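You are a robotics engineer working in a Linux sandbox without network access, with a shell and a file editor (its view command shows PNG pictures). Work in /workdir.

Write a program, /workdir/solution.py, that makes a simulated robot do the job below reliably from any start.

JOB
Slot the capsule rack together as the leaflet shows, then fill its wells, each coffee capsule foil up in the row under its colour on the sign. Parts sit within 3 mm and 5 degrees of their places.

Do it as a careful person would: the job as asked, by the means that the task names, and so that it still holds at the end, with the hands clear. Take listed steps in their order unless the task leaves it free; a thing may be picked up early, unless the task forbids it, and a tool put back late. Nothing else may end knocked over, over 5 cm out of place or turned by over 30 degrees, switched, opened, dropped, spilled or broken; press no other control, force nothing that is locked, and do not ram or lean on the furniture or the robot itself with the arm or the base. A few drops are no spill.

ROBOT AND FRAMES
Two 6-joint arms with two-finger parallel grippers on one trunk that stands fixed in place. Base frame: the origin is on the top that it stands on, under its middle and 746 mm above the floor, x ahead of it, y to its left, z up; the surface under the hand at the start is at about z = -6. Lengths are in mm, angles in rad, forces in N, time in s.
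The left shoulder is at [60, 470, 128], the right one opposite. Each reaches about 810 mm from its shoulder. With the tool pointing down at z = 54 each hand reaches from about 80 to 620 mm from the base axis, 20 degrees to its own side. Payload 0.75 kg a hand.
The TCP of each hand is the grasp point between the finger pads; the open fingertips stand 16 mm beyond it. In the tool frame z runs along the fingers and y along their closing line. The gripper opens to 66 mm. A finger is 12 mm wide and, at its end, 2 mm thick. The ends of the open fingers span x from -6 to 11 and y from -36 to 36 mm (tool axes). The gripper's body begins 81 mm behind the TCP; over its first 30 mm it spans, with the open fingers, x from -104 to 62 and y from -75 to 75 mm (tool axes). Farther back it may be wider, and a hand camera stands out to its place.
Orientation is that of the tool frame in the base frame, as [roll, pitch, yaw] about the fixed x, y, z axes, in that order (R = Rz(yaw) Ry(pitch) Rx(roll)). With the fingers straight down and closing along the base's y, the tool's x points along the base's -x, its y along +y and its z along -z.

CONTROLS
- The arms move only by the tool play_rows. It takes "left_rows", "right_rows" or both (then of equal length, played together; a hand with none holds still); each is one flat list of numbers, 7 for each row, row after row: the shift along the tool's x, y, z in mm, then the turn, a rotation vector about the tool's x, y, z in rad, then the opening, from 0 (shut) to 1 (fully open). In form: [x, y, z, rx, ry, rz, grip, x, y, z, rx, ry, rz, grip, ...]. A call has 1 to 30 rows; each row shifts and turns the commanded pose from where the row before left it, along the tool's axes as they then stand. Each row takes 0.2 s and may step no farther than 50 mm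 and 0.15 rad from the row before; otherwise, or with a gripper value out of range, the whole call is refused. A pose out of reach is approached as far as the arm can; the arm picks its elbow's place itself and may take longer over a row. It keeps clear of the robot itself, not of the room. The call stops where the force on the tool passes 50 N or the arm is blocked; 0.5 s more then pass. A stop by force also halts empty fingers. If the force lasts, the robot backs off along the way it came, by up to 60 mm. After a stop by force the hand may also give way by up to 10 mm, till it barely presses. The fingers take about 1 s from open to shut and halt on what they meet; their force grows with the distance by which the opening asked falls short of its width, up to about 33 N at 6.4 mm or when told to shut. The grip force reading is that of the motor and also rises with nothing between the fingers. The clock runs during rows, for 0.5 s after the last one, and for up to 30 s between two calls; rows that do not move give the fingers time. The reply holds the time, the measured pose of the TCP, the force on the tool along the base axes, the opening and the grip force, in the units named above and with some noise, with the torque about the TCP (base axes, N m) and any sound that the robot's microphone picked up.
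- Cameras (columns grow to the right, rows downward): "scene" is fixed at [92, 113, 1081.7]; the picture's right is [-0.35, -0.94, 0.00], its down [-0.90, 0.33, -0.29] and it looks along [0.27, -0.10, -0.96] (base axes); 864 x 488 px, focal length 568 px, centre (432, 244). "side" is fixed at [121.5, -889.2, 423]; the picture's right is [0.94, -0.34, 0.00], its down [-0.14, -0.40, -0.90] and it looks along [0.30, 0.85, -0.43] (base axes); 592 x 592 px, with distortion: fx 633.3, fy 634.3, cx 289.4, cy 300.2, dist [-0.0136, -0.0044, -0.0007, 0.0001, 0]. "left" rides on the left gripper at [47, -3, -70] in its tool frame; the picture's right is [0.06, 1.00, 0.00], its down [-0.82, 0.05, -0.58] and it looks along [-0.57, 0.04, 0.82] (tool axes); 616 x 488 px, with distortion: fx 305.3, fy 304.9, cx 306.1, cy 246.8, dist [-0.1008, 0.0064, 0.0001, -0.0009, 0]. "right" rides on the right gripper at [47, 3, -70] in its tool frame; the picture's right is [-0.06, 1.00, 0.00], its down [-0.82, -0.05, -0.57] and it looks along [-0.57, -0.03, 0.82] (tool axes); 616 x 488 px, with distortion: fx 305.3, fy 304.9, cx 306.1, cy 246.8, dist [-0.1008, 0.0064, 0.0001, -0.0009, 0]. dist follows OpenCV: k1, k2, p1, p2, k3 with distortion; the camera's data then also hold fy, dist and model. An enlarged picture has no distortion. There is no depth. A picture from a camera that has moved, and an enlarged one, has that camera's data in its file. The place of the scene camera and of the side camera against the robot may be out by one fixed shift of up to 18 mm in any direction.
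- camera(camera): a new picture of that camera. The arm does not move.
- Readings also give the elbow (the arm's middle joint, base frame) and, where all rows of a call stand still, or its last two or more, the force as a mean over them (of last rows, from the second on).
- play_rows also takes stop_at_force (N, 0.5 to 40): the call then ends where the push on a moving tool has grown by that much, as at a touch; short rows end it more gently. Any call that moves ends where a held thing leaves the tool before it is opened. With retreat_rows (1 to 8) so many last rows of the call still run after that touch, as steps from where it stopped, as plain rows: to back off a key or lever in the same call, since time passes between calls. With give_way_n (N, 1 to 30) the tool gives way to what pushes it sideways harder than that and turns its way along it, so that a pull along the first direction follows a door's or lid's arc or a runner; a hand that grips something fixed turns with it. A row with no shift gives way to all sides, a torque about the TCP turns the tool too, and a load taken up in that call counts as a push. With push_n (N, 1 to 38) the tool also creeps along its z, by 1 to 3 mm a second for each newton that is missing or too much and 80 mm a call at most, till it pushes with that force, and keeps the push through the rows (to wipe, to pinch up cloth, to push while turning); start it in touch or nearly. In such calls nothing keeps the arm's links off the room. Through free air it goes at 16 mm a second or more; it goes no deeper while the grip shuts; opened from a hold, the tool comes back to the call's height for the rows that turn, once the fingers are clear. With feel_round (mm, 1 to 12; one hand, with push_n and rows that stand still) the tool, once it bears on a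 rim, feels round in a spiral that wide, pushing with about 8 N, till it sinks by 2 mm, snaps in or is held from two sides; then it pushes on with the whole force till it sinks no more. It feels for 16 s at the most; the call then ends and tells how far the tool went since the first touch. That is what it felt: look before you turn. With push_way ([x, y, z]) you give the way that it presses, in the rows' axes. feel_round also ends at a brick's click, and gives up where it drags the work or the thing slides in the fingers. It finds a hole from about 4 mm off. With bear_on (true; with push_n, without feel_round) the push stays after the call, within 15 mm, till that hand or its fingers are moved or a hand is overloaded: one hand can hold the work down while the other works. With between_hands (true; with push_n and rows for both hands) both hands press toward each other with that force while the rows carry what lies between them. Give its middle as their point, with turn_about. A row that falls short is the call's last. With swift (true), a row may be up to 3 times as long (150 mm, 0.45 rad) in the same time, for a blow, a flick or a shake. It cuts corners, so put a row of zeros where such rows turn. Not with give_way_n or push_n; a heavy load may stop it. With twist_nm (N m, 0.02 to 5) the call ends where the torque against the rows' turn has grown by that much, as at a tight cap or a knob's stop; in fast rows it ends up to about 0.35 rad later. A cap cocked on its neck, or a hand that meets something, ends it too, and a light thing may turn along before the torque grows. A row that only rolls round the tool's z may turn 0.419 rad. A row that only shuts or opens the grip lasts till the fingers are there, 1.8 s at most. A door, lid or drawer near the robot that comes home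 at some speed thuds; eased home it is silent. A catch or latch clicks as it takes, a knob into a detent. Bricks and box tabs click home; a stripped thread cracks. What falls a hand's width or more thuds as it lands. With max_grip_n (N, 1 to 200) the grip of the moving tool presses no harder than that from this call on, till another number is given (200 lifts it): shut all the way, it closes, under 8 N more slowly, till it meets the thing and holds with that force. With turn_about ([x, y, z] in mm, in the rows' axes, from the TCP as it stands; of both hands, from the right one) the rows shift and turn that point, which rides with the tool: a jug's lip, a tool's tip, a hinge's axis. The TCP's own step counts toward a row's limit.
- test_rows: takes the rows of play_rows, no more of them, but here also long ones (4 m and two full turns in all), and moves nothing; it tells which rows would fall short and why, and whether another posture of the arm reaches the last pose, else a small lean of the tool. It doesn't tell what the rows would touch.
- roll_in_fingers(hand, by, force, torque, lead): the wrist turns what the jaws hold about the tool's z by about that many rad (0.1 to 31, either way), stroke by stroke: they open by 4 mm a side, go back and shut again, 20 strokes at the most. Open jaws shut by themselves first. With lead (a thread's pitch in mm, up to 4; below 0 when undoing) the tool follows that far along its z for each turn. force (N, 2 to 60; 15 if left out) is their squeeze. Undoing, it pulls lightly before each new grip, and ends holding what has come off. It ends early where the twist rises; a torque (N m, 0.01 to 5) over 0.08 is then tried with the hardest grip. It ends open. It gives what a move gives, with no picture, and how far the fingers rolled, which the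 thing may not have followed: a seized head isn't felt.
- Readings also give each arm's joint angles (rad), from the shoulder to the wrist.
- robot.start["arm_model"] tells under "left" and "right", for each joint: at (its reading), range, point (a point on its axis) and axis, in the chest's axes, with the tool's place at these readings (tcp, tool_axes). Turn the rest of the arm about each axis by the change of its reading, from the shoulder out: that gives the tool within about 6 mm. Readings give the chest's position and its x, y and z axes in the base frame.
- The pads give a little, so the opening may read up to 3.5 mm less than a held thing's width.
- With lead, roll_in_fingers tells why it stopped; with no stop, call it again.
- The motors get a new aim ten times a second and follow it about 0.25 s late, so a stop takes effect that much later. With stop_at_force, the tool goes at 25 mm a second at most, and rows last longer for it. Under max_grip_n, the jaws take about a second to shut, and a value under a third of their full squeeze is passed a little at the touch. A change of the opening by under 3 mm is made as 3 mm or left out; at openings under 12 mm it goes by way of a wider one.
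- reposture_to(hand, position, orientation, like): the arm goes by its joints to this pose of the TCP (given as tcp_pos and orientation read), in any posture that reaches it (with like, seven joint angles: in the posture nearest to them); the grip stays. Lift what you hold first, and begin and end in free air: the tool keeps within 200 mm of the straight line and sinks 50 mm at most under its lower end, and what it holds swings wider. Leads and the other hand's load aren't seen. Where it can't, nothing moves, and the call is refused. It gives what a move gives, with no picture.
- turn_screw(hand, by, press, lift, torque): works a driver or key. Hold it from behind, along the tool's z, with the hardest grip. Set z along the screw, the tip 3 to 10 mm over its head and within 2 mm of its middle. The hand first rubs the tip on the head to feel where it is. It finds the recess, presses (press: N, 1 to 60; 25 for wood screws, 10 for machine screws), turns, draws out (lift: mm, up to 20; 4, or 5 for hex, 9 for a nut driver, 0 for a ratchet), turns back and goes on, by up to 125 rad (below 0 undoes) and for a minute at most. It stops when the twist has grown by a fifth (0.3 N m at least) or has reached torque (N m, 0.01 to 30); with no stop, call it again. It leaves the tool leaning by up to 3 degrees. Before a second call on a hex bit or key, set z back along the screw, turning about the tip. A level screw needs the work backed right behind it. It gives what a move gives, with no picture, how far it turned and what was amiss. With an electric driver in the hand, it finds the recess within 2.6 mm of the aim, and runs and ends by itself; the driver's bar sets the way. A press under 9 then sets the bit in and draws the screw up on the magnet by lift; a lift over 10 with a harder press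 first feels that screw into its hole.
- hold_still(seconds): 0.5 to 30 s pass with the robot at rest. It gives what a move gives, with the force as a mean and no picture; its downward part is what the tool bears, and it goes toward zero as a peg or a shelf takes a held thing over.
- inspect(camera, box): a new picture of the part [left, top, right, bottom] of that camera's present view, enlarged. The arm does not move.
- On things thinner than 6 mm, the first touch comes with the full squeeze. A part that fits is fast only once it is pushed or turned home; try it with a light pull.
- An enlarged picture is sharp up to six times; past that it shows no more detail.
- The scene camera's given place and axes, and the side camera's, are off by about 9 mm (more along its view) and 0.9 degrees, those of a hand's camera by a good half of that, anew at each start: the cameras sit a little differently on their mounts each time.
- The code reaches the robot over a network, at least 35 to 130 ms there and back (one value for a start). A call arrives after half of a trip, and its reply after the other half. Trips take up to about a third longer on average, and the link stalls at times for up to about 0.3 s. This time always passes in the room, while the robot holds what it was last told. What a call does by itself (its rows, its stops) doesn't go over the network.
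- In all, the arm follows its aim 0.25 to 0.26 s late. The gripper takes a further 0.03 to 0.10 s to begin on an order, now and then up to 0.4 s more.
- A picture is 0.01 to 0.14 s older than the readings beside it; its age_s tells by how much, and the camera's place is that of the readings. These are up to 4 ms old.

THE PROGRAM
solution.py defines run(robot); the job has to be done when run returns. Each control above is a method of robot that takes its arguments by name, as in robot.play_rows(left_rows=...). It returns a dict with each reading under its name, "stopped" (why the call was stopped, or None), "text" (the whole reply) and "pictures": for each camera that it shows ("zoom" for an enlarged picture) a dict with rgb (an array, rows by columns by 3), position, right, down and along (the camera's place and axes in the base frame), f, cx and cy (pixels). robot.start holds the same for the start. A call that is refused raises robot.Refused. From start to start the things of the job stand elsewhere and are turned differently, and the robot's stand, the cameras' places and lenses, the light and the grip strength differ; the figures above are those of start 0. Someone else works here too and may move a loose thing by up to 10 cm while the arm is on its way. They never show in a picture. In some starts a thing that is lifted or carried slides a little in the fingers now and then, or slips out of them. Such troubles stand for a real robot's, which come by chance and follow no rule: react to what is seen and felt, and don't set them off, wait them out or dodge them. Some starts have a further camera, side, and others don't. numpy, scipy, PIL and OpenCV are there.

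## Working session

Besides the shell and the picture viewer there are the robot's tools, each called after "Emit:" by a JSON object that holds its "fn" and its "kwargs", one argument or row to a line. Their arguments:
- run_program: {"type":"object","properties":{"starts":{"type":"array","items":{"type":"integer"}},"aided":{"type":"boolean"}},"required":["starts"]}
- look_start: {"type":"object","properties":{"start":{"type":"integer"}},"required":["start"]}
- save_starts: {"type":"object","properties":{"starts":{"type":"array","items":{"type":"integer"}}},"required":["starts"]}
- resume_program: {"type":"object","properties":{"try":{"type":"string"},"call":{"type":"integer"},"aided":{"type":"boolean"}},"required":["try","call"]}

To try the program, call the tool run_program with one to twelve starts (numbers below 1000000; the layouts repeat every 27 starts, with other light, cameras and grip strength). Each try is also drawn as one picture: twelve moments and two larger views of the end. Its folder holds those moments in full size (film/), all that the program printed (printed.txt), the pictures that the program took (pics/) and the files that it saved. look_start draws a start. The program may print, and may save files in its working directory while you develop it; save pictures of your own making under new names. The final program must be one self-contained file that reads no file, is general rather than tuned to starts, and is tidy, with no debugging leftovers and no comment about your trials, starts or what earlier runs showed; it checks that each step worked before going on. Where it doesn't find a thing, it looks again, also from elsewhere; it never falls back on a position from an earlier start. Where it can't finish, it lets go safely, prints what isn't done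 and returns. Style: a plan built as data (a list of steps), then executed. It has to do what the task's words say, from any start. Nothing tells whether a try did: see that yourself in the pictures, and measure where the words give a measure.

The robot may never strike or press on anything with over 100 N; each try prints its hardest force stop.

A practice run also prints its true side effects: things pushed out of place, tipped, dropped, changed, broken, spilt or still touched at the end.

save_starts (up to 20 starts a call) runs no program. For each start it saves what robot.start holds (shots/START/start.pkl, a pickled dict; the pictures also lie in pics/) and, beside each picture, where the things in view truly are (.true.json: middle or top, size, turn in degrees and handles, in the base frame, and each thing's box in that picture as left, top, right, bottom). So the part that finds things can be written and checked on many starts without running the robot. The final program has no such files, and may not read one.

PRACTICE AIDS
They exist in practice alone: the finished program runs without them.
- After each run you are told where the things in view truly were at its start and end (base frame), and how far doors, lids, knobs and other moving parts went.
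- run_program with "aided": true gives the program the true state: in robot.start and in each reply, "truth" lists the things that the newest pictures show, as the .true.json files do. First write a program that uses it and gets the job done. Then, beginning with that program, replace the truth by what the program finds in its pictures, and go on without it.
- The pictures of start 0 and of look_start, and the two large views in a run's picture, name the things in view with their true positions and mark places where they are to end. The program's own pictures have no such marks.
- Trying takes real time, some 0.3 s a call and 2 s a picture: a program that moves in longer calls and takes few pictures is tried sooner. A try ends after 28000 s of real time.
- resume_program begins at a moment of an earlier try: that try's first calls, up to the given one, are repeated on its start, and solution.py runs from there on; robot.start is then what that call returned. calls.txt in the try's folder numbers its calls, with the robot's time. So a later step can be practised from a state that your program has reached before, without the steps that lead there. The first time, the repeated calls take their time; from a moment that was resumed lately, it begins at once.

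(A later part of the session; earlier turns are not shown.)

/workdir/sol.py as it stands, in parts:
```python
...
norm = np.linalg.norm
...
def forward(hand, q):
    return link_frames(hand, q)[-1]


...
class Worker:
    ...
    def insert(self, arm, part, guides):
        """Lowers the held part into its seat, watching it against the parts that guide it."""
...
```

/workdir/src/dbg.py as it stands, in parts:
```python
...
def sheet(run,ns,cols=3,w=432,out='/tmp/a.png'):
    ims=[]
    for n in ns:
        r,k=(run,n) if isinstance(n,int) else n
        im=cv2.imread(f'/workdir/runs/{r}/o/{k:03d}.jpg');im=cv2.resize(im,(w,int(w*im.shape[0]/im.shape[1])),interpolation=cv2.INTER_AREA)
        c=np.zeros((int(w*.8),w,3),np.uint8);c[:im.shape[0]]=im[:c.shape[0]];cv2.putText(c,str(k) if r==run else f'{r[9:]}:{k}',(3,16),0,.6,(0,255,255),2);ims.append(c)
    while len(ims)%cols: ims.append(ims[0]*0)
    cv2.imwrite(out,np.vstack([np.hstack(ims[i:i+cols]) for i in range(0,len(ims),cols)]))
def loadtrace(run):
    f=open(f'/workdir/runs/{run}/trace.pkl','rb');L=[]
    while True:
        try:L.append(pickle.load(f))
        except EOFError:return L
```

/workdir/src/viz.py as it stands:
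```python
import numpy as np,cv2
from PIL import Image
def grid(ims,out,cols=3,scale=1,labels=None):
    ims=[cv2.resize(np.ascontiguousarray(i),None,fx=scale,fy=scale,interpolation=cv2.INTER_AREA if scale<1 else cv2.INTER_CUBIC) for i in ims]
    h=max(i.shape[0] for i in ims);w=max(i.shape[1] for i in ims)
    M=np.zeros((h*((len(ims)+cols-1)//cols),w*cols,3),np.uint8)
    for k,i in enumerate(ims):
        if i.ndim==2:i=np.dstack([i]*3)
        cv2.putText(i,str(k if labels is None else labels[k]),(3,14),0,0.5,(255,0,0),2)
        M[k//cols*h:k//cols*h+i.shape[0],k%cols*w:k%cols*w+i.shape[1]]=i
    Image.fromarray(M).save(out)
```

Emit:
{"fn": "run_program", "kwargs": {
  "starts": [3,0,1,2,5,9,12,20]
}}

```text
start 3: the program ran to its end; ended at 452 s after 361 calls; force stops 0; side effects: rack shelf2 is still touched; picture: runs/011_start3/film.png
truly, at the start (base frame, mm): slate foot middle [332.0, 24.0, 7.0], turned -90.0 degrees; stepped side middle [503.0, 333.0, 88.0], turned -90.0 degrees; stepped side middle [457.0, 333.0, 88.0], turned -90.0 degrees; cross rail middle [371.0, 334.0, 23.0], turned -90.0 degrees; flavour sign middle [413.0, 333.0, 39.0], turned -90.0 degrees; capsule shelf middle [297.0, 334.0, 8.0], turned -89.0 degrees; coffee capsule middle [363.0, -171.0, 12.0], turned -90.0 degrees; coffee capsule middle [363.0, -319.0, 12.0], turned 4.0 degrees; coffee capsule middle [363.0, -245.0, 12.0], turned -43.0 degrees; capsule shelf middle [92.0, 235.0, 4.0], turned -55.0 degrees; coffee capsule middle [431.0, -246.0, 12.0], turned 145.0 degrees; coffee capsule middle [499.0, -172.0, 12.0], turned -74.0 degrees; coffee capsule middle [431.0, -172.0, 12.0], turned 98.0 degrees; capsule shelf middle [291.0, -281.0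, 8.0], turned -91.0 degrees; coffee capsule middle [431.0, -394.0, 12.0], turned -121.0 degrees; coffee capsule middle [312.0, -451.0, 8.0], turned 109.0 degrees
truly, at the end (base frame, mm): slate foot middle [332.0, 24.0, 7.0], turned -90.0 degrees; stepped side middle [332.0, -71.0, 84.0], turned 0.0 degrees; stepped side middle [332.0, 119.0, 84.0], turned 0.0 degrees; cross rail middle [333.0, 24.0, 70.0], turned -90.0 degrees; flavour sign middle [436.0, 24.0, 163.0], turned -90.0 degrees; capsule shelf middle [297.0, 334.0, 8.0], turned -89.0 degrees; coffee capsule middle [363.0, -171.0, 12.0], turned -90.0 degrees; coffee capsule middle [363.0, -319.0, 12.0], turned 4.0 degrees; coffee capsule middle [363.0, -245.0, 12.0], turned -43.0 degrees; capsule shelf middle [92.0, 235.0, 4.0], turned -55.0 degrees; coffee capsule middle [431.0, -246.0, 12.0], turned 145.0 degrees; coffee capsule middle [499.0, -172.0, 12.0], turned -74.0 degrees; coffee capsule middle [431.0, -172.0, 12.0], turned 98.0 degrees; capsule shelf middle [161.0, -651.0, 335.0], turned -142.0 degrees; coffee capsule middle [431.0, -394.0, 12.0], turned -121.0 degrees; coffee capsule middle [312.0, -451.0, 8.0], turned 108.0 degrees
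top shelf: the shelf 3 isn't where it should be
top shelf: the right arm did not get where it was sent
top shelf: there is no clear way for the right arm
top shelf: there is no clear way for the right arm
top shelf: there is no clear way for the right arm
Not done: top shelf

start 0: the program crashed; ended at 394 s after 353 calls; force stops 0; side effects: rack rail is still touched; picture: runs/011_start0/film.png
truly, at the start (base frame, mm): slate foot middle [368.0, 34.0, 9.0], turned -95.0 degrees; stepped side middle [523.0, 315.0, 90.0], turned -91.0 degrees; stepped side middle [477.0, 315.0, 90.0], turned -91.0 degrees; cross rail middle [391.0, 316.0, 25.0], turned -91.0 degrees; flavour sign middle [433.0, 316.0, 41.0], turned -91.0 degrees; capsule shelf middle [144.0, 251.0, 7.0], turned -103.0 degrees; coffee capsule middle [378.0, -189.0, 14.0], turned -91.0 degrees; coffee capsule middle [377.0, -337.0, 14.0], turned 3.0 degrees; coffee capsule middle [378.0, -263.0, 14.0], turned -44.0 degrees; capsule shelf middle [291.0, 366.0, 10.0], turned 96.0 degrees; coffee capsule middle [446.0, -263.0, 14.0], turned 144.0 degrees; coffee capsule middle [514.0, -190.0, 14.0], turned -75.0 degrees; coffee capsule middle [446.0, -189.0, 14.0], turned 97.0 degrees; capsule shelf middle [305.0, -298.0, 10.0], turned -92.0 degrees; coffee capsule middle [265.0, -465.0, 11.0], turned -106.0 degrees; coffee capsule middle [376.0, -410.0, 14.0], turned 50.0 degrees
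truly, at the end (base frame, mm): slate foot middle [376.0, 31.0, 9.0], turned -95.0 degrees; stepped side middle [368.0, -64.0, 86.0], turned -5.0 degrees; stepped side middle [385.0, 126.0, 86.0], turned -5.0 degrees; cross rail middle [180.0, 643.0, 334.0], turned -128.0 degrees; flavour sign middle [434.0, 315.0, 41.0], turned -91.0 degrees; capsule shelf middle [145.0, 251.0, 7.0], turned -104.0 degrees; coffee capsule middle [381.0, -189.0, 14.0], turned -91.0 degrees; coffee capsule middle [379.0, -337.0, 14.0], turned 3.0 degrees; coffee capsule middle [380.0, -263.0, 14.0], turned -44.0 degrees; capsule shelf middle [293.0, 366.0, 10.0], turned 95.0 degrees; coffee capsule middle [448.0, -264.0, 14.0], turned 144.0 degrees; coffee capsule middle [517.0, -191.0, 14.0], turned -75.0 degrees; coffee capsule middle [449.0, -190.0, 14.0], turned 97.0 degrees; capsule shelf middle [307.0, -298.0, 10.0], turned -92.0 degrees; coffee capsule middle [267.0, -466.0, 11.0], turned -107.0 degrees; coffee capsule middle [378.0, -411.0, 14.0], turned 50.0 degrees
rail: the rail doesn't go in
Traceback (most recent call last):
  File "solution.py", line 1804, in run
    worker.done[name] = action(worker, *arguments)
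                        ~~~~~~^^^^^^^^^^^^^^^^^^^^
  File "solution.py", line 1754, in fit
    guides = [self.done[name] for name in (support, *guides)]
              ~~~~~~~~~^^^^^^
KeyError: 'left side'

start 1: the program ran to its end; ended at 803 s after 780 calls; force stops 0; side effects: none; picture: runs/011_start1/film.png
truly, at the start (base frame, mm): slate foot middle [377.0, 61.0, 11.0], turned -17.0 degrees; stepped side middle [547.0, 356.0, 92.0], turned -90.0 degrees; stepped side middle [501.0, 356.0, 92.0], turned -90.0 degrees; cross rail middle [415.0, 356.0, 27.0], turned -90.0 degrees; flavour sign middle [457.0, 356.0, 43.0], turned -90.0 degrees; capsule shelf middle [341.0, 356.0, 12.0], turned -89.0 degrees; coffee capsule middle [408.0, -149.0, 16.0], turned -90.0 degrees; coffee capsule middle [408.0, -297.0, 16.0], turned 4.0 degrees; coffee capsule middle [408.0, -223.0, 16.0], turned -43.0 degrees; capsule shelf middle [172.0, 316.0, 10.0], turned 178.0 degrees; coffee capsule middle [476.0, -223.0, 16.0], turned 145.0 degrees; coffee capsule middle [544.0, -149.0, 16.0], turned -74.0 degrees; coffee capsule middle [476.0, -149.0, 16.0], turned 98.0 degrees; capsule shelf middle [336.0, -259.0, 12.0], turned -91.0 degrees; coffee capsule middle [475.0, -371.0, 16.0], turned -121.0 degrees; coffee capsule middle [407.0, -371.0, 16.0], turned 51.0 degrees
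truly, at the end (base frame, mm): slate foot middle [377.0, 61.0, 11.0], turned -17.0 degrees; stepped side middle [468.0, 33.0, 88.0], turned 72.0 degrees; stepped side middle [286.0, 90.0, 88.0], turned 72.0 degrees; cross rail middle [378.0, 63.0, 74.0], turned -18.0 degrees; flavour sign middle [409.0, 161.0, 167.0], turned -17.0 degrees; capsule shelf middle [398.0, 127.0, 122.0], turned 162.0 degrees; coffee capsule middle [341.0, 145.0, 133.0], turned 144.0 degrees; coffee capsule middle [408.0, -297.0, 16.0], turned 4.0 degrees; coffee capsule middle [408.0, -223.0, 16.0], turned -43.0 degrees; capsule shelf middle [382.0, 77.0, 98.0], turned 163.0 degrees; coffee capsule middle [476.0, -223.0, 16.0], turned 145.0 degrees; coffee capsule middle [544.0, -149.0, 16.0], turned -74.0 degrees; coffee capsule middle [476.0, -149.0, 16.0], turned 98.0 degrees; capsule shelf middle [367.0, 27.0, 74.0], turned -18.0 degrees; coffee capsule middle [475.0, -371.0, 16.0], turned -121.0 degrees; coffee capsule middle [407.0, -371.0, 16.0], turned 51.0 degrees
capsule 1 of the top shelf: the purple capsule 4 doesn't go in
capsule 1 of the top shelf: the purple capsule 4 hasn't stayed in its seat
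capsule 1 of the top shelf: the purple capsule 4 hasn't stayed in its seat
capsule 1 of the top shelf: the purple capsule 4 hasn't stayed in its seat
capsule 1 of the top shelf: no way was found to bring the purple capsule 4 to its place
Not done: capsule 1 of the top shelf

start 2: the program ran to its end; ended at 859 s after 706 calls; force stops 0; side effects: rack shelf0 is still touched; rack shelf3 is still touched; picture: runs/011_start2/film.png
truly, at the start (base frame, mm): slate foot middle [431.0, 45.0, 7.0], turned -90.0 degrees; stepped side middle [570.0, 344.0, 88.0], turned -91.0 degrees; stepped side middle [524.0, 345.0, 88.0], turned -91.0 degrees; cross rail middle [438.0, 346.0, 23.0], turned -91.0 degrees; flavour sign middle [480.0, 345.0, 39.0], turned -91.0 degrees; capsule shelf middle [259.0, 410.0, 8.0], turned 32.0 degrees; coffee capsule middle [422.0, -159.0, 12.0], turned -91.0 degrees; coffee capsule middle [419.0, -307.0, 12.0], turned 3.0 degrees; coffee capsule middle [420.0, -233.0, 12.0], turned -44.0 degrees; capsule shelf middle [200.0, 248.0, 6.0], turned 13.0 degrees; coffee capsule middle [488.0, -234.0, 12.0], turned 144.0 degrees; coffee capsule middle [558.0, -161.0, 12.0], turned -75.0 degrees; coffee capsule middle [490.0, -160.0, 12.0], turned 97.0 degrees; capsule shelf middle [348.0, -267.0, 8.0], turned -92.0 degrees; coffee capsule middle [486.0, -382.0, 12.0], turned -122.0 degrees; coffee capsule middle [418.0, -381.0, 12.0], turned 50.0 degrees
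truly, at the end (base frame, mm): slate foot middle [439.0, 42.0, 7.0], turned -91.0 degrees; stepped side middle [438.0, -52.0, 84.0], turned -1.0 degrees; stepped side middle [442.0, 138.0, 84.0], turned -1.0 degrees; cross rail middle [441.0, 43.0, 70.0], turned 89.0 degrees; flavour sign middle [544.0, 42.0, 163.0], turned -91.0 degrees; capsule shelf middle [360.0, 59.0, 113.0], turned 88.0 degrees; coffee capsule middle [422.0, -159.0, 12.0], turned -91.0 degrees; coffee capsule middle [419.0, -307.0, 12.0], turned 3.0 degrees; coffee capsule middle [421.0, -233.0, 12.0], turned -44.0 degrees; capsule shelf middle [404.0, 44.0, 70.0], turned -91.0 degrees; coffee capsule middle [489.0, -234.0, 12.0], turned 144.0 degrees; coffee capsule middle [558.0, -161.0, 12.0], turned -75.0 degrees; coffee capsule middle [490.0, -160.0, 12.0], turned 97.0 degrees; capsule shelf middle [456.0, 43.0, 94.0], turned 89.0 degrees; coffee capsule middle [486.0, -382.0, 12.0], turned -122.0 degrees; coffee capsule middle [418.0, -381.0, 12.0], turned 50.0 degrees
top shelf: the shelf 2 isn't where it was
top shelf: the shelf 2 isn't where it should be
top shelf: the shelf 2 isn't where it should be
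top shelf: the left arm did not get where it was sent
bottom shelf: the shelf 3 isn't seen in the fingers
bottom shelf: the left arm did not get where it was sent
bottom shelf: the left arm did not get where it was sent
bottom shelf: the left arm did not get where it was sent
bottom shelf: the left arm did not get where it was sent
Not done: bottom shelf

start 5: the program ran to its end; ended at 218 s after 161 calls; force stops 0; side effects: rack cheek0 is still touched; picture: runs/011_start5/film.png
truly, at the start (base frame, mm): slate foot middle [337.0, -15.0, 11.0], turned -77.0 degrees; stepped side middle [524.0, 325.0, 92.0], turned -85.0 degrees; stepped side middle [478.0, 321.0, 92.0], turned -85.0 degrees; cross rail middle [393.0, 314.0, 27.0], turned -85.0 degrees; flavour sign middle [435.0, 317.0, 43.0], turned -85.0 degrees; capsule shelf middle [316.0, 368.0, 12.0], turned 99.0 degrees; coffee capsule middle [425.0, -190.0, 16.0], turned -85.0 degrees; coffee capsule middle [437.0, -337.0, 16.0], turned 9.0 degrees; coffee capsule middle [431.0, -264.0, 16.0], turned -38.0 degrees; capsule shelf middle [237.0, 297.0, 12.0], turned -87.0 degrees; coffee capsule middle [499.0, -258.0, 16.0], turned 150.0 degrees; coffee capsule middle [561.0, -140.0, 16.0], turned 50.0 degrees; coffee capsule middle [493.0, -185.0, 16.0], turned 103.0 degrees; capsule shelf middle [362.0, -305.0, 12.0], turned -86.0 degrees; coffee capsule middle [511.0, -406.0, 16.0], turned -116.0 degrees; coffee capsule middle [443.0, -411.0, 16.0], turned 56.0 degrees
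truly, at the end (base frame, mm): slate foot middle [338.0, -15.0, 11.0], turned -77.0 degrees; stepped side middle [183.0, 630.0, 366.0], turned -130.0 degrees; stepped side middle [317.0, 77.0, 88.0], turned 13.0 degrees; cross rail middle [392.0, 314.0, 27.0], turned -85.0 degrees; flavour sign middle [434.0, 317.0, 43.0], turned -85.0 degrees; capsule shelf middle [316.0, 368.0, 12.0], turned 99.0 degrees; coffee capsule middle [425.0, -190.0, 16.0], turned -85.0 degrees; coffee capsule middle [437.0, -337.0, 16.0], turned 9.0 degrees; coffee capsule middle [431.0, -264.0, 16.0], turned -38.0 degrees; capsule shelf middle [237.0, 297.0, 12.0], turned -87.0 degrees; coffee capsule middle [499.0, -258.0, 16.0], turned 150.0 degrees; coffee capsule middle [561.0, -140.0, 16.0], turned 50.0 degrees; coffee capsule middle [493.0, -185.0, 16.0], turned 103.0 degrees; capsule shelf middle [362.0, -305.0, 12.0], turned -86.0 degrees; coffee capsule middle [511.0, -406.0, 16.0], turned -116.0 degrees; coffee capsule middle [443.0, -411.0, 16.0], turned 56.0 degrees
right side: no way was found to bring the side 2 to its place
right side: no way was found to bring the side 2 to its place
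right side: no way was found to bring the side 2 to its place
right side: no way was found to bring the side 2 to its place
right side: no way was found to bring the side 2 to its place
Not done: right side

start 9: the program ran to its end; ended at 157 s after 113 calls; force stops 0; side effects: rack cheek0 is still touched; picture: runs/011_start9/film.png
truly, at the start (base frame, mm): slate foot middle [465.0, 84.0, 6.0], turned -177.0 degrees; stepped side middle [540.0, 409.0, 87.0], turned -87.0 degrees; stepped side middle [494.0, 407.0, 87.0], turned -87.0 degrees; cross rail middle [408.0, 401.0, 22.0], turned -87.0 degrees; flavour sign middle [450.0, 404.0, 38.0], turned -87.0 degrees; capsule shelf middle [335.0, 397.0, 7.0], turned -85.0 degrees; coffee capsule middle [432.0, -103.0, 11.0], turned -87.0 degrees; coffee capsule middle [441.0, -251.0, 11.0], turned 7.0 degrees; coffee capsule middle [300.0, -37.0, 11.0], turned -148.0 degrees; capsule shelf middle [233.0, 422.0, 7.0], turned -105.0 degrees; coffee capsule middle [470.0, -181.0, 11.0], turned -80.0 degrees; coffee capsule middle [568.0, -95.0, 11.0], turned -71.0 degrees; coffee capsule middle [500.0, -99.0, 11.0], turned 101.0 degrees; capsule shelf middle [367.0, -217.0, 7.0], turned -88.0 degrees; coffee capsule middle [368.0, -383.0, 8.0], turned 143.0 degrees; coffee capsule middle [446.0, -325.0, 11.0], turned 54.0 degrees
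truly, at the end (base frame, mm): slate foot middle [465.0, 84.0, 6.0], turned -177.0 degrees; stepped side middle [183.0, 632.0, 369.0], turned -129.0 degrees; stepped side middle [494.0, 407.0, 87.0], turned -87.0 degrees; cross rail middle [408.0, 401.0, 22.0], turned -87.0 degrees; flavour sign middle [450.0, 404.0, 38.0], turned -87.0 degrees; capsule shelf middle [335.0, 397.0, 7.0], turned -85.0 degrees; coffee capsule middle [432.0, -103.0, 11.0], turned -87.0 degrees; coffee capsule middle [441.0, -251.0, 11.0], turned 7.0 degrees; coffee capsule middle [300.0, -37.0, 11.0], turned -148.0 degrees; capsule shelf middle [233.0, 422.0, 7.0], turned -105.0 degrees; coffee capsule middle [470.0, -181.0, 11.0], turned -80.0 degrees; coffee capsule middle [568.0, -95.0, 11.0], turned -71.0 degrees; coffee capsule middle [500.0, -99.0, 11.0], turned 101.0 degrees; capsule shelf middle [367.0, -217.0, 7.0], turned -88.0 degrees; coffee capsule middle [368.0, -383.0, 8.0], turned 143.0 degrees; coffee capsule middle [446.0, -325.0, 11.0], turned 54.0 degrees
left side: no way was found to bring the side 2 to its place
left side: no way was found to bring the side 2 to its place
left side: no way was found to bring the side 2 to its place
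left side: no way was found to bring the side 2 to its place
left side: no way was found to bring the side 2 to its place
Not done: left side

start 12: the program ran to its end; ended at 146 s after 111 calls; force stops 0; side effects: rack cheek0 is still touched; picture: runs/011_start12/film.png
truly, at the start (base frame, mm): slate foot middle [453.0, 84.0, 13.0], turned 175.0 degrees; stepped side middle [573.0, 334.0, 94.0], turned -95.0 degrees; stepped side middle [527.0, 338.0, 94.0], turned -95.0 degrees; cross rail middle [442.0, 345.0, 29.0], turned -95.0 degrees; flavour sign middle [483.0, 342.0, 45.0], turned -95.0 degrees; capsule shelf middle [368.0, 351.0, 14.0], turned -93.0 degrees; coffee capsule middle [370.0, -101.0, 18.0], turned 111.0 degrees; coffee capsule middle [188.0, -114.0, 15.0], turned -12.0 degrees; coffee capsule middle [386.0, -231.0, 18.0], turned -48.0 degrees; capsule shelf middle [224.0, 259.0, 13.0], turned 69.0 degrees; coffee capsule middle [383.0, -304.0, 18.0], turned -158.0 degrees; coffee capsule middle [534.0, -150.0, 18.0], turned -174.0 degrees; coffee capsule middle [460.0, -163.0, 18.0], turned 93.0 degrees; capsule shelf middle [311.0, -261.0, 14.0], turned -96.0 degrees; coffee capsule middle [441.0, -384.0, 18.0], turned -126.0 degrees; coffee capsule middle [373.0, -379.0, 18.0], turned 46.0 degrees
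truly, at the end (base frame, mm): slate foot middle [453.0, 84.0, 13.0], turned 175.0 degrees; stepped side middle [141.0, 584.0, 346.0], turned 53.0 degrees; stepped side middle [527.0, 338.0, 94.0], turned -95.0 degrees; cross rail middle [442.0, 345.0, 29.0], turned -95.0 degrees; flavour sign middle [483.0, 342.0, 45.0], turned -95.0 degrees; capsule shelf middle [368.0, 351.0, 14.0], turned -93.0 degrees; coffee capsule middle [370.0, -101.0, 18.0], turned 111.0 degrees; coffee capsule middle [188.0, -114.0, 15.0], turned -12.0 degrees; coffee capsule middle [386.0, -231.0, 18.0], turned -48.0 degrees; capsule shelf middle [224.0, 259.0, 13.0], turned 69.0 degrees; coffee capsule middle [383.0, -304.0, 18.0], turned -158.0 degrees; coffee capsule middle [534.0, -150.0, 18.0], turned -174.0 degrees; coffee capsule middle [460.0, -163.0, 18.0], turned 93.0 degrees; capsule shelf middle [311.0, -261.0, 14.0], turned -96.0 degrees; coffee capsule middle [441.0, -384.0, 18.0], turned -126.0 degrees; coffee capsule middle [373.0, -379.0, 18.0], turned 46.0 degrees
left side: no way was found to bring the side 2 to its place
left side: no way was found to bring the side 2 to its place
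left side: no way was found to bring the side 2 to its place
left side: no way was found to bring the side 2 to its place
left side: no way was found to bring the side 2 to its place
Not done: left side

start 20: the program ran to its end; ended at 904 s after 742 calls; force stops 0; side effects: rack pod purple0 is still touched; picture: runs/011_start20/film.png
truly, at the start (base frame, mm): slate foot middle [398.0, 30.0, 10.0], turned -112.0 degrees; stepped side middle [549.0, 332.0, 91.0], turned -88.0 degrees; stepped side middle [503.0, 331.0, 91.0], turned -88.0 degrees; cross rail middle [417.0, 328.0, 26.0], turned -88.0 degrees; flavour sign middle [459.0, 329.0, 42.0], turned -88.0 degrees; capsule shelf middle [343.0, 325.0, 11.0], turned -87.0 degrees; coffee capsule middle [427.0, -177.0, 15.0], turned -88.0 degrees; coffee capsule middle [432.0, -325.0, 15.0], turned 6.0 degrees; coffee capsule middle [430.0, -251.0, 15.0], turned -41.0 degrees; capsule shelf middle [95.0, 222.0, 3.0], turned 42.0 degrees; coffee capsule middle [498.0, -249.0, 15.0], turned 147.0 degrees; coffee capsule middle [563.0, -173.0, 15.0], turned -72.0 degrees; coffee capsule middle [495.0, -175.0, 15.0], turned 100.0 degrees; capsule shelf middle [359.0, -290.0, 11.0], turned -89.0 degrees; coffee capsule middle [496.0, -429.0, 15.0], turned 90.0 degrees; coffee capsule middle [428.0, -454.0, 11.0], turned -164.0 degrees
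truly, at the end (base frame, mm): slate foot middle [398.0, 30.0, 10.0], turned -112.0 degrees; stepped side middle [364.0, -59.0, 87.0], turned -21.0 degrees; stepped side middle [433.0, 118.0, 87.0], turned -21.0 degrees; cross rail middle [400.0, 29.0, 73.0], turned 69.0 degrees; flavour sign middle [495.0, -8.0, 166.0], turned -111.0 degrees; capsule shelf middle [463.0, 5.0, 121.0], turned 69.0 degrees; coffee capsule middle [484.0, 61.0, 143.0], turned 131.0 degrees; coffee capsule middle [432.0, -325.0, 15.0], turned 6.0 degrees; coffee capsule middle [430.0, -251.0, 15.0], turned -41.0 degrees; capsule shelf middle [365.0, 43.0, 73.0], turned -111.0 degrees; coffee capsule middle [498.0, -249.0, 15.0], turned 147.0 degrees; coffee capsule middle [563.0, -173.0, 15.0], turned -72.0 degrees; coffee capsule middle [495.0, -175.0, 15.0], turned 100.0 degrees; capsule shelf middle [413.0, 24.0, 97.0], turned 69.0 degrees; coffee capsule middle [496.0, -429.0, 15.0], turned 90.0 degrees; coffee capsule middle [428.0, -455.0, 11.0], turned -164.0 degrees
second shelf: the shelf 2 isn't where it was
second shelf: the right arm did not get where it was sent
capsule 1 of the top shelf: the purple capsule 3 doesn't go in
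capsule 1 of the top shelf: there is no clear way for the left arm
capsule 1 of the top shelf: the left arm did not get where it was sent
capsule 1 of the top shelf: the purple capsule 3 isn't where it should be
capsule 1 of the top shelf: the purple capsule 3 isn't where it should be
Not done: capsule 1 of the top shelf
```

```bash
cd /workdir; grep -v "     #" runs/011_start0/log.txt | cut -c1-130 | sed -n '7,200p' | sed 's/ +- .*//' | head -120
```

```text
 117.7 CAL right [  7.5  -5.7   5.1  13.7 -65.8  33.2] [ 2.   0.   6.  14.9  0.6  0.9] [-2.9 -6.1 -0.8 -2.5  0.2 -0. ]
 117.7 ===== 3_0 left side cpu 11 calls 62
 117.7 PICK left side 1 [  26.     0.    -8.  -545.5    0.  3093.9] at [488.5 313.   88.1]
 122.9    present {}
 124.8    steer 0 [-1.3  0.3  0.7 -6.9 -2.5  2. ]
 127.0    steer 1 [ 0.   0.4  0.1 -0.1 10.2 -0.6]
 127.0    grip 0 -> 11.5 33.0 None
 130.1    in hand [   25.5     0.8    -8.1   517.    -21.4 -3095. ] 11.5
 130.1 INSERT left side 1
 141.8    in hand [   25.4     0.8    -8.2   517.6   -20.4 -3098.3] 11.5
 147.6    off [ 3.8 -0.4 31.5  3.5  4.6 16.3]
 149.3    off [ 4.5 -0.9 19.3  1.8 -8.3  8.2]
 159.1    steer 11 [ -0.    0.5  -0.2 -15.1  -7.5  -4.4]
 159.1    off [-5.4  1.1 13.8  8.6 -0.3 -5.5]
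 160.8    dip [-5.9  2.4  9.8 16.   4.4 -4.4]
 164.3    down [ 1.4  0.5 -0.3 -1.2 -9.  -5.1]
 164.3    in hand [  25.9    0.1   -7.6 -548.4   35.9 3085.5] 11.5
 164.3    off [-0.7 -0.7  1.7 -2.  -5.3  1.8]
 164.3    grip 25 -> 24.5 0.1 None
 169.2    off [-0.2 -0.7  0.6 -0.5 -5.5  1. ]
 169.2 ===== 4_0 right side cpu 14 calls 112
 169.2 PICK left side 2 [   25.8     0.     -9.1 -1074.5     0.   2952.1] at [534.  313.4  87.8]
 185.5    present {}
 187.3    steer 0 [ 0.8 -0.  -0.4  0.9  4.  -1.2]
 188.8    steer 0 [ 0.7  0.3  0.2 -4.5  1.7  4.3]
 188.8    grip 0 -> 11.8 33.1 None
 191.9    in hand [   25.2     0.3    -9.6  1064.3     7.7 -2955.1] 11.8
 191.9 INSERT left side 2
 204.4    in hand [   24.7     0.2    -9.  -1060.9    -1.4  2955.5] 11.8
 209.6    off [  3.4   2.1  31.1 -22.5  -6.2   9. ]
 211.2    off [ 1.3  1.1 17.6  1.4 -2.3  3.1]
 215.1    steer 4 [-0.2 -0.1  1.  -8.1 -6.2 -0.1]
 215.1    off [ 1.6 -1.1 16.4  6.2 -2.   1.5]
 216.8    dip [ 1.3 -0.3 10.5 11.   0.7  2.4]
 218.2    down [  2.7  -0.6   8.6  -3.7 -12.9  -1.8]
 218.2    in hand [   24.6     0.     -8.8 -1065.4    -0.8  2953.3] 11.8
 218.2    off [ 10.8   0.7   8.6  16.2 -16.5   4.4]
 218.2 AGAIN
 220.1    in hand [   24.6     0.     -8.7 -1066.4    -2.3  2953.1] 11.8
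 220.1    off [ 1.7 -1.7 17.9 -7.7 -2.7 -7. ]
 221.4    off [-0.5  0.2 15.7 -2.1  3.3  3.4]
 225.8    steer 5 [-0.2  0.2 -0.5 -5.8 -4.6 -2.2]
 225.8    off [ 0.4 -0.  14.7  5.8  2.   3.6]
 227.3    dip [ 0.2  0.6 10.9 11.9  1.9  1.3]
 228.5    down [ 0.1 -0.7  8.9 -1.2 -2.4 -5.1]
 228.5    in hand [   24.6     0.1    -8.7 -1060.9    -7.5  2954.7] 11.8
 228.5    off [-0.3 -0.2  8.3 -8.8 -0.3 -2.1]
 228.5 AGAIN
 230.3    in hand [   24.6     0.     -8.7 -1058.3    -3.3  2954.4] 11.8
 230.3    off [ -0.6  -1.   20.4  -2.2   0.7 -10.7]
 231.6    off [ 0.3  1.7 17.1 14.4 -3.1 12.4]
 241.3    steer 11 [  0.5  -0.9   2.1 -30.8  -5.5   0.8]
 241.3    off [ 0.4  0.2 16.9 18.4  1.1  0.5]
 242.9    dip [ 0.4  0.7 10.7 24.5  4.   0.4]
 244.1    down [ 0.  -0.2  0.4  5.8  4.2 -0.5]
 244.1    in hand [   24.6     0.1    -8.8 -1060.2    -6.4  2954.2] 11.8
 244.1    off [0.  0.7 0.1 4.5 3.5 6.5]
 244.1    grip 25 -> 24.8 0.1 None
 249.1    off [ 0.4  1.9  0.2 19.8 -1.5 11.2]
 249.1 ===== 5_0 rail cpu 19 calls 206
 249.1 PICK left rail [  -2.5    0.    17.5    0.    -0.  3141.6] at [402.5 313.9  22.4]
 266.3    present {'shelf 4': [76, 76]}
 267.5    steer 0 [ 0.1  0.4 -0.  13.3  4.1 -0.9]
 269.0    steer 0 [ 0.3  0.3  0.6  1.9 -1.1 -1.6]
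 269.0    grip 0 -> 4.8 32.5 None
 272.1    in hand [  -2.8   -0.    17.    14.1  -29.  3140.7] 4.8
 272.1 INSERT left rail
 275.9    in hand [  -3.1   -0.1   16.9   10.7  -39.  3140.9] 4.8
 282.0    off [-3.2  3.  68.7 18.5 10.1 13.8]
 284.5    off [ 0.1  0.6 38.5  5.9 -2.   1.9]
 289.3    steer 5 [ 0.2  0.2 -0.6  2.5 -8.6  1.8]
 289.3    off [ 0.1 -0.1 34.7  0.7  3.9 -2.8]
 291.2    dip [-0.1 -0.2 27.5 -8.6 13.9 -1.6]
 297.5    down [ 1.4  0.4  0.9  6.1 -8.3 -0.2]
 297.5    in hand [  -1.4   -0.3   17.9   -3.4   -7.1 3139.5] 4.8
 297.5    off [ -2.7   9.2  -2.  142.2  24.4  24.2]
 297.5 AGAIN
 301.2    in hand [ -11.9   -0.7   13.2    7.8  463.6 3105.4] 4.8
 301.2    off [  8.2   8.3  50.5 275.6 -37.1 -13.3]
 303.4    off [  -8.   -26.2   32.9 -420.2   17.5  -12.1]
 313.7    steer 11 [-1.1  3.  -4.  33.1 -5.8  2.3]
 313.7    off [ -4.   -5.2  29.3 -48.2   5.6  -0.9]
 315.6    dip [ -3.6  -6.5  26.6 -53.3  10.8  -2.8]
 326.3    down [  7.1 -10.7   0.8  -8.2  -7.8 -11.8]
 326.3    in hand [  -1.3   -0.5   16.8  -53.4  -35.4 3137.7] 5.0
 326.3    off [  5.4 -21.6   1.6   4.5  70.8  -8.4]
 326.3 AGAIN
 330.1    in hand [  -2.    -0.2   14.1 -121.     1.  3125.6] 5.0
 330.1    off [-1.1  7.7 40.2  8.2 11.8 29.8]
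 332.1    off [-0.4  3.4 36.4  4.3  0.3 16.4]
 339.0    steer 8 [ 0.  -0.1 -0.6 12.8  2.1 -2.3]
 339.0    off [-0.2  0.8 34.8 -7.6 -3.  -0.8]
 340.9    dip [  0.7  -1.2  31.9 -14.2  -0.2  -7.3]
 351.7    down [  6.3 -11.   -1.2 -16.5  -4.3 -16. ]
 351.7    in hand [  -2.5    0.2   16.3 -172.8   -2.8 3118. ] 5.0
 351.7    off [  6.  -22.   -1.   -2.2  15.9  -6.7]
 351.7 AGAIN
 355.7    in hand [  -4.7   -0.2   14.6 -161.3   15.4 3132.5] 4.8
 355.7    off [ -2.2  10.   41.1  -2.8   6.5 -27.2]
 357.5    off [-1.8  4.6 37.1  1.7  4.  -0.4]
 359.8    steer 2 [ 0.1  0.2 -1.1 20.3 -1.  -0.9]
 359.8    off [ -0.1  -0.6  34.6 -17.4  -2.7   3.1]
 361.6    dip [  1.7  -2.2  32.4 -22.3  -5.1   4.6]
 373.5    down [  7.2 -10.7   3.6 -10.5 -14.3  -9.9]
 373.5    in hand [  -2.5   -0.1   15.9 -234.3    0.3 3115.9] 5.0
 373.5    off [  6.8 -21.    3.9  -3.   27.2   2.4]
 373.5 AGAIN
 377.2    in hand [  -4.9   -0.2   14.4 -232.     5.2 3127. ] 4.8
 377.2 TROUBLE the rail doesn't go in
 377.2 ===== 5_1 rail cpu 30 calls 343
 393.4    present {'foot': [71], 'rail': [], 'sign': [71], 'side 1': [36], 'side 2': [43], 'shelf 1': [86], 'shelf 2': [85], 'shel
 393.4 UNSEAT left side <<run_path>.Node object at 0x7f22b5faa8b0>
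```

```bash
cd /workdir && awk '$1>=141.8 && $1<=159.2' runs/011_start0/log.txt | cut -c1-130 | sed 's/ +- .*//; s/  */ /g'; echo; awk '$1>=289.3 && $1<=301.3' runs/011_start0/log.txt | cut -c1-130 | sed 's/ +- .*//; s/  */ /g'; grep CAL runs/011_start0/log.txt
```

```text
 141.8 #43 left side 1 0.74/216 [ 0. -0.1 0.1 -1.3 0. 3.3] 0
 141.8 in hand [ 25.4 0.8 -8.2 517.6 -20.4 -3098.3] 11.5
 147.6 #44 left foot 0.71/102 [ 1.3 1.9 -0.2 5.8 -2.2 -0.2] 8
 147.6 #44 left side 1 0.74/216 [ 0. -0. 0. -0.4 0. 0.8] 0
 147.6 #45 scene foot 0.72/260 [ 0. 10.6 2.5 -0.9 -0.5 1.7] 1267!
 147.6 #45 scene side 1 0.76/63 [ 5.9 -0.1 5.4 0.4 -1.1 8.8] 279!
 147.6 #46 right foot 0.95/350 [ -1.6 -12.7 0.8 -2.9 -5.1 1.8] 194!
 147.6 #46 right side 1 0.56/171 [-2.8 0.5 -6. -2. 5.7 2.7] 30
 147.6 off [ 3.8 -0.4 31.5 3.5 4.6 16.3]
 149.3 #47 left foot 0.80/100 [ 1.8 -2.7 0.1 -3.8 0.7 -2.7] 26
 149.3 #47 left side 1 0.41/205 REJECT 0
 149.3 #48 scene foot 0.79/272 [0. 9.2 1.6 0.7 1.6 1.2] 562!
 149.3 #48 scene side 1 0.75/63 [ 0.2 -0. 0. 1.3 -2. -0.9] 1
 149.3 #49 right foot 0.92/289 [-1. -9. 0.1 -3.3 -2.8 -2.3] 457!
 149.3 #49 right side 1 0.54/173 [ 0.1 -0.1 -0.3 0. -0.2 0.9] 1
 149.3 off [ 4.5 -0.9 19.3 1.8 -8.3 8.2]
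 159.1 steer 11 [ -0. 0.5 -0.2 -15.1 -7.5 -4.4]
 159.1 #50 left foot 0.85/92 [ 1. -0.6 -0.1 -2.3 0.6 -1.2] 7
 159.1 #50 left side 1 0.64/216 [-6.4 0.1 0.4 4.4 -1.5 -4.5] 259!
 159.1 #51 scene foot 0.77/266 [-0.3 8.9 1.7 0.7 0.6 2.8] 544!
 159.1 #51 scene side 1 0.78/63 [ 6.8 0.3 0.3 -1.8 -16.7 3. ] 73!
 159.1 #52 right foot 0.92/271 [-0.7 -8.8 -0. -5.9 -4.8 -3.1] 421!
 159.1 #52 right side 1 0.71/179 [-6.4 1.3 -1.2 -2.9 16.9 -8. ] 64!
 159.1 off [-5.4 1.1 13.8 8.6 -0.3 -5.5]

 289.3 steer 5 [ 0.2 0.2 -0.6 2.5 -8.6 1.8]
 289.3 #122 left foot 0.99/51 [-0. -0.1 -0. -0.5 0.2 -0.7] 0
 289.3 #122 left rail 0.71/237 [ 0.2 -0.5 -0.1 0.3 -0.6 -1. ] 0
 289.3 #123 scene foot 0.71/134 [ 0. 0. 0.1 0.7 -0. 2.6] 1
 289.3 #123 scene side 1 0.73/87 [ 7.4 -1.3 2.4 -19.1 -34.7 -2.6] 249!
 289.3 #123 scene side 2 0.75/181 [ 7.7 0.4 -0.3 -0.8 -0.8 3.4] 76!
 289.3 #123 scene rail 0.90/87 [ -0.8 7.2 1.2 -2.2 -11.5 -1.6] 206!
 289.3 #124 right foot 0.47/232 [ 0. -0.1 -0.2 0.4 -0.6 0.5] 0
 289.3 #124 right side 1 0.72/103 [-7.7 0.8 -2.1 23.2 28.6 -8. ] 346!
 289.3 #124 right side 2 0.79/152 [-7.7 -0.5 0.5 -0.2 2.6 -2.7] 122!
 289.3 #124 right rail 0.81/190 [ 0.9 -6.9 -1.2 1.4 10.4 1.7] 45!
 289.3 off [ 0.1 -0.1 34.7 0.7 3.9 -2.8]
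 291.2 dip [-0.1 -0.2 27.5 -8.6 13.9 -1.6]
 297.5 down [ 1.4 0.4 0.9 6.1 -8.3 -0.2]
 297.5 #125 left rail 0.81/224 [ 0.1 -0.6 0.1 0.1 8.9 -1.5] 0
 297.5 in hand [ -1.4 -0.3 17.9 -3.4 -7.1 3139.5] 4.8
 297.5 #126 left foot 0.99/55 [-0.4 -0.2 -0.1 -0.6 1.1 -0.3] 1
 297.5 #126 left side 1 0.54/25 [-0.2 0. 0.1 2.9 -1. -0.2] 0
 297.5 #126 left rail 0.82/222 [ 0.1 -0. 0.1 -0.1 -0.6 -0.3] 0
 297.5 #127 scene foot 0.74/170 [ 0. -0.1 0.1 0.4 -0.2 2.2] 1
 297.5 #127 scene side 1 0.72/68 [ 4.8 -0.2 3.7 -23.9 3.7 -2.3] 201!
 297.5 #127 scene side 2 0.59/197 [ 1.4 -0. 0.1 0.8 -0.1 -1.2] 3
 297.5 #127 scene rail 0.94/52 [ -6.4 11.6 -0.6 274.4 -0.7 5. ] 1060!
 297.5 #128 right foot 0.58/257 [ 0. 0.1 0.1 0.7 0.1 -0.1] 0
 297.5 #128 right side 1 0.74/104 [-3.7 0. -4.3 23.2 8.3 17.8] 124!
 297.5 #128 right side 2 0.72/177 [-0.1 -0.5 -0.7 3.4 0.2 0.8] 4
 297.5 #128 right rail 0.64/129 [ 2.5 -5.5 -1.2 -138.5 25.2 16.7] 431!
 297.5 off [ -2.7 9.2 -2. 142.2 24.4 24.2]
 297.5 AGAIN
 301.2 #129 left rail 0.69/296 [ 13.3 -2.1 9. 163.8 -33.5 -20.8] 137!
 301.2 in hand [ -11.9 -0.7 13.2 7.8 463.6 3105.4] 4.8
 301.2 #130 left foot 0.99/46 [-0.1 -0.1 -0. -0.7 0.3 -2.1] 0
 301.2 #130 left rail 0.70/304 [ 0.1 -0.1 0.1 -0.6 0.3 -0.2] 0
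 301.2 #131 scene foot 0.81/138 [ 0.2 -0.3 -0.1 -0.1 0.1 2.2] 0
 301.2 #131 scene side 1 0.73/83 [ 6.8 0.8 -3.5 -19.9 -5.4 -15.3] 161!
 301.2 #131 scene side 2 0.79/180 [ 5.8 0.6 -0.5 -3.1 2.2 -0.1] 108!
 301.2 #131 scene rail 0.77/102 [ -6.8 7.5 -0.5 111.8 -3.5 4.8] 364!
 301.2 #132 right foot 0.55/297 [ 0.1 0.3 0.2 6.3 -2.3 -0.4] 1
 301.2 #132 right side 1 0.73/113 [-7.3 0.4 3.3 17.1 11.4 13.3] 297!
 301.2 #132 right side 2 0.73/136 [-7.1 -0.5 0.7 2.2 1.9 -3. ] 111!
 301.2 #132 right rail 0.17/166 REJECT 0
 301.2 off [ 8.2 8.3 50.5 275.6 -37.1 -13.3]
  11.6 CAL left [0. 0. 0. 0. 0. 0.] [-0. -0.  0. -0. -0. -0.] [0. 0. 0. 0. 0. 0.]
  11.6 CAL right [0. 0. 0. 0. 0. 0.] [-0.  0.  0.  0.  0. -0.] [0. 0. 0. 0. 0. 0.]
 117.7 CAL left [  9.3   3.3 -10.  -67.5 -29.1 -71.8] [ 4.3  3.1 16.5  1.5  1.3 -1.5] [ 0.4  5.2 -0.2 -4.7  2.  -0. ]
 117.7 CAL right [  7.5  -5.7   5.1  13.7 -65.8  33.2] [ 2.   0.   6.  14.9  0.6  0.9] [-2.9 -6.1 -0.8 -2.5  0.2 -0. ]
```

```bash
cd /workdir && awk '$1>=11.6 && $1<=130.2' runs/011_start0/log.txt | grep -v capsule | cut -c1-130 | sed 's/ +- .*//; s/  */ /g'; cat >> src/dbg.py <<'E'
def forces(run,lo=0,hi=1e9,thr=22):
    for t,h,tg,b,q,lead,ways,free,n,load,w,F in loadtrace(run):
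        if lo<=t<=hi and (norm(F)>thr or (free and abs(q-tg).max()>.03)):print('%.1f'%t,h,'free' if free else 'contact','err',((q-tg)*1e3).round(),'F',F,'tcp',forward(h,q)[:3,3].round())
E
python -c "
import sys;sys.path.insert(0,'src')
from dbg import *
forces('011_start0',0,260);sheet('011_start0',[1,22,29,37,38,45],cols=2,w=620)"
```

```text
 11.6 ===== 1_0 survey cpu 0 calls 4
 11.6 #2 scene foot 0.65/550 [ 0.6 13.1 6.4 19.2 22.1 -0.5] 12
 11.6 #5 scene holder 0.85/724 [ 1. 1.8 -7.8 -15.5 -12. -20.7] 23
 11.6 #6 scene shelf 1 0.66/572 [ 3.7 -0.8 -2.6 -99.7 -24.3 -8.9] 2
 11.6 #7 scene shelf 2 0.77/460 [ 5.6 2.5 -2.9 1.4 -7.1 -23.4] 8
 11.6 #8 scene shelf 3 0.81/511 [-0.7 5.9 -0.6 4.5 -2. 14. ] 3
 11.6 #9 scene shelf 4 0.81/458 [-3.2 0.2 -0.9 0.1 4.3 1.9] 3
 11.6 ===== 2_0 calibration cpu 9 calls 25
 11.6 CAL left [0. 0. 0. 0. 0. 0.] [-0. -0. 0. -0. -0. -0.] [0. 0. 0. 0. 0. 0.]
 11.6 CAL right [0. 0. 0. 0. 0. 0.] [-0. 0. 0. 0. 0. -0.] [0. 0. 0. 0. 0. 0.]
 25.8 #22 left foot 0.73/368 [-10.4 19.1 -3.2 40.2 67.6 -98.2] 14
 28.7 #23 left foot 0.82/428 [-7.4 7. -2.4 -1. 13.4 3.2] 4
 32.4 #24 left foot 0.70/413 [-0.3 -2.4 -2.5 -2.1 -1.1 -2.3] 2
 35.5 #25 left foot 0.77/434 [-3.7 0.7 -2.7 0.6 -0.8 0.2] 5
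 41.0 #26 left foot 0.70/462 [-2. 2.2 -0.4 -0.9 5.4 0.5] 4
 45.7 #27 left foot 0.80/493 [ 0.9 -0.4 0. -2. -3.9 -1.5] 1
 53.4 #28 left holder 0.78/545 [ -4. -10.4 1.8 7. 8.8 0.3] 73!
 60.1 #29 left holder 0.84/590 [ -0.1 -10.4 1.3 -11. -3. -1. ] 75!
 71.1 #30 right foot 0.96/340 [ -3.4 -7.9 -9. -23.4 -24.4 87.2] 14
 75.4 #31 right foot 0.83/329 [-4.6 8.4 10.8 10.2 7.1 -8.1] 5
 81.1 #32 right foot 0.61/420 [-4. 7.8 1.7 14.9 -9. -6.2] 8
 84.5 #33 right foot 0.90/492 [ 0.9 1.5 -0. 0.3 0.4 -1.6] 1
 92.3 #34 right foot 0.95/531 [-0.5 0.5 1. -3.3 0.4 2.4] 2
 94.8 #35 right foot 0.93/532 [-0. -0.5 0.3 -1.3 -0.6 0.1] 1
 106.6 #36 right shelf 3 0.84/348 [ 0.8 12.8 1.7 -14.1 -0.7 -1.3] 161!
 113.2 #37 right shelf 3 0.74/364 [ 1.8 10.3 1.1 -1.9 1.9 -3. ] 70!
 117.7 CAL left [ 9.3 3.3 -10. -67.5 -29.1 -71.8] [ 4.3 3.1 16.5 1.5 1.3 -1.5] [ 0.4 5.2 -0.2 -4.7 2. -0. ]
 117.7 CAL right [ 7.5 -5.7 5.1 13.7 -65.8 33.2] [ 2. 0. 6. 14.9 0.6 0.9] [-2.9 -6.1 -0.8 -2.5 0.2 -0. ]
 117.7 ===== 3_0 left side cpu 11 calls 62
 117.7 PICK left side 1 [ 26. 0. -8. -545.5 0. 3093.9] at [488.5 313. 88.1]
 122.9 present {}
 122.9 #40 left side 1 0.78/164 [ 1.2 -5.3 0.8 -3.5 3.8 -2.3] 32!
 124.8 #41 left side 1 0.76/188 [-0.6 -0.5 -0.3 -0.4 -3. 0.3] 3
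 124.8 steer 0 [-1.3 0.3 0.7 -6.9 -2.5 2. ]
 127.0 steer 1 [ 0. 0.4 0.1 -0.1 10.2 -0.6]
 127.0 grip 0 -> 11.5 33.0 None
 130.1 #42 left side 1 0.70/217 [ 0.3 -0.9 -0.1 15.5 -1. 0.4] 1
 130.1 in hand [ 25.5 0.8 -8.1 517. -21.4 -3095. ] 11.5
 130.1 INSERT left side 1
249.1 left free err [ -1.   2.  31.  -0. -12. -10.] F [-3.5, 13.3, -3.4] tcp [387. -71. 138.]
```

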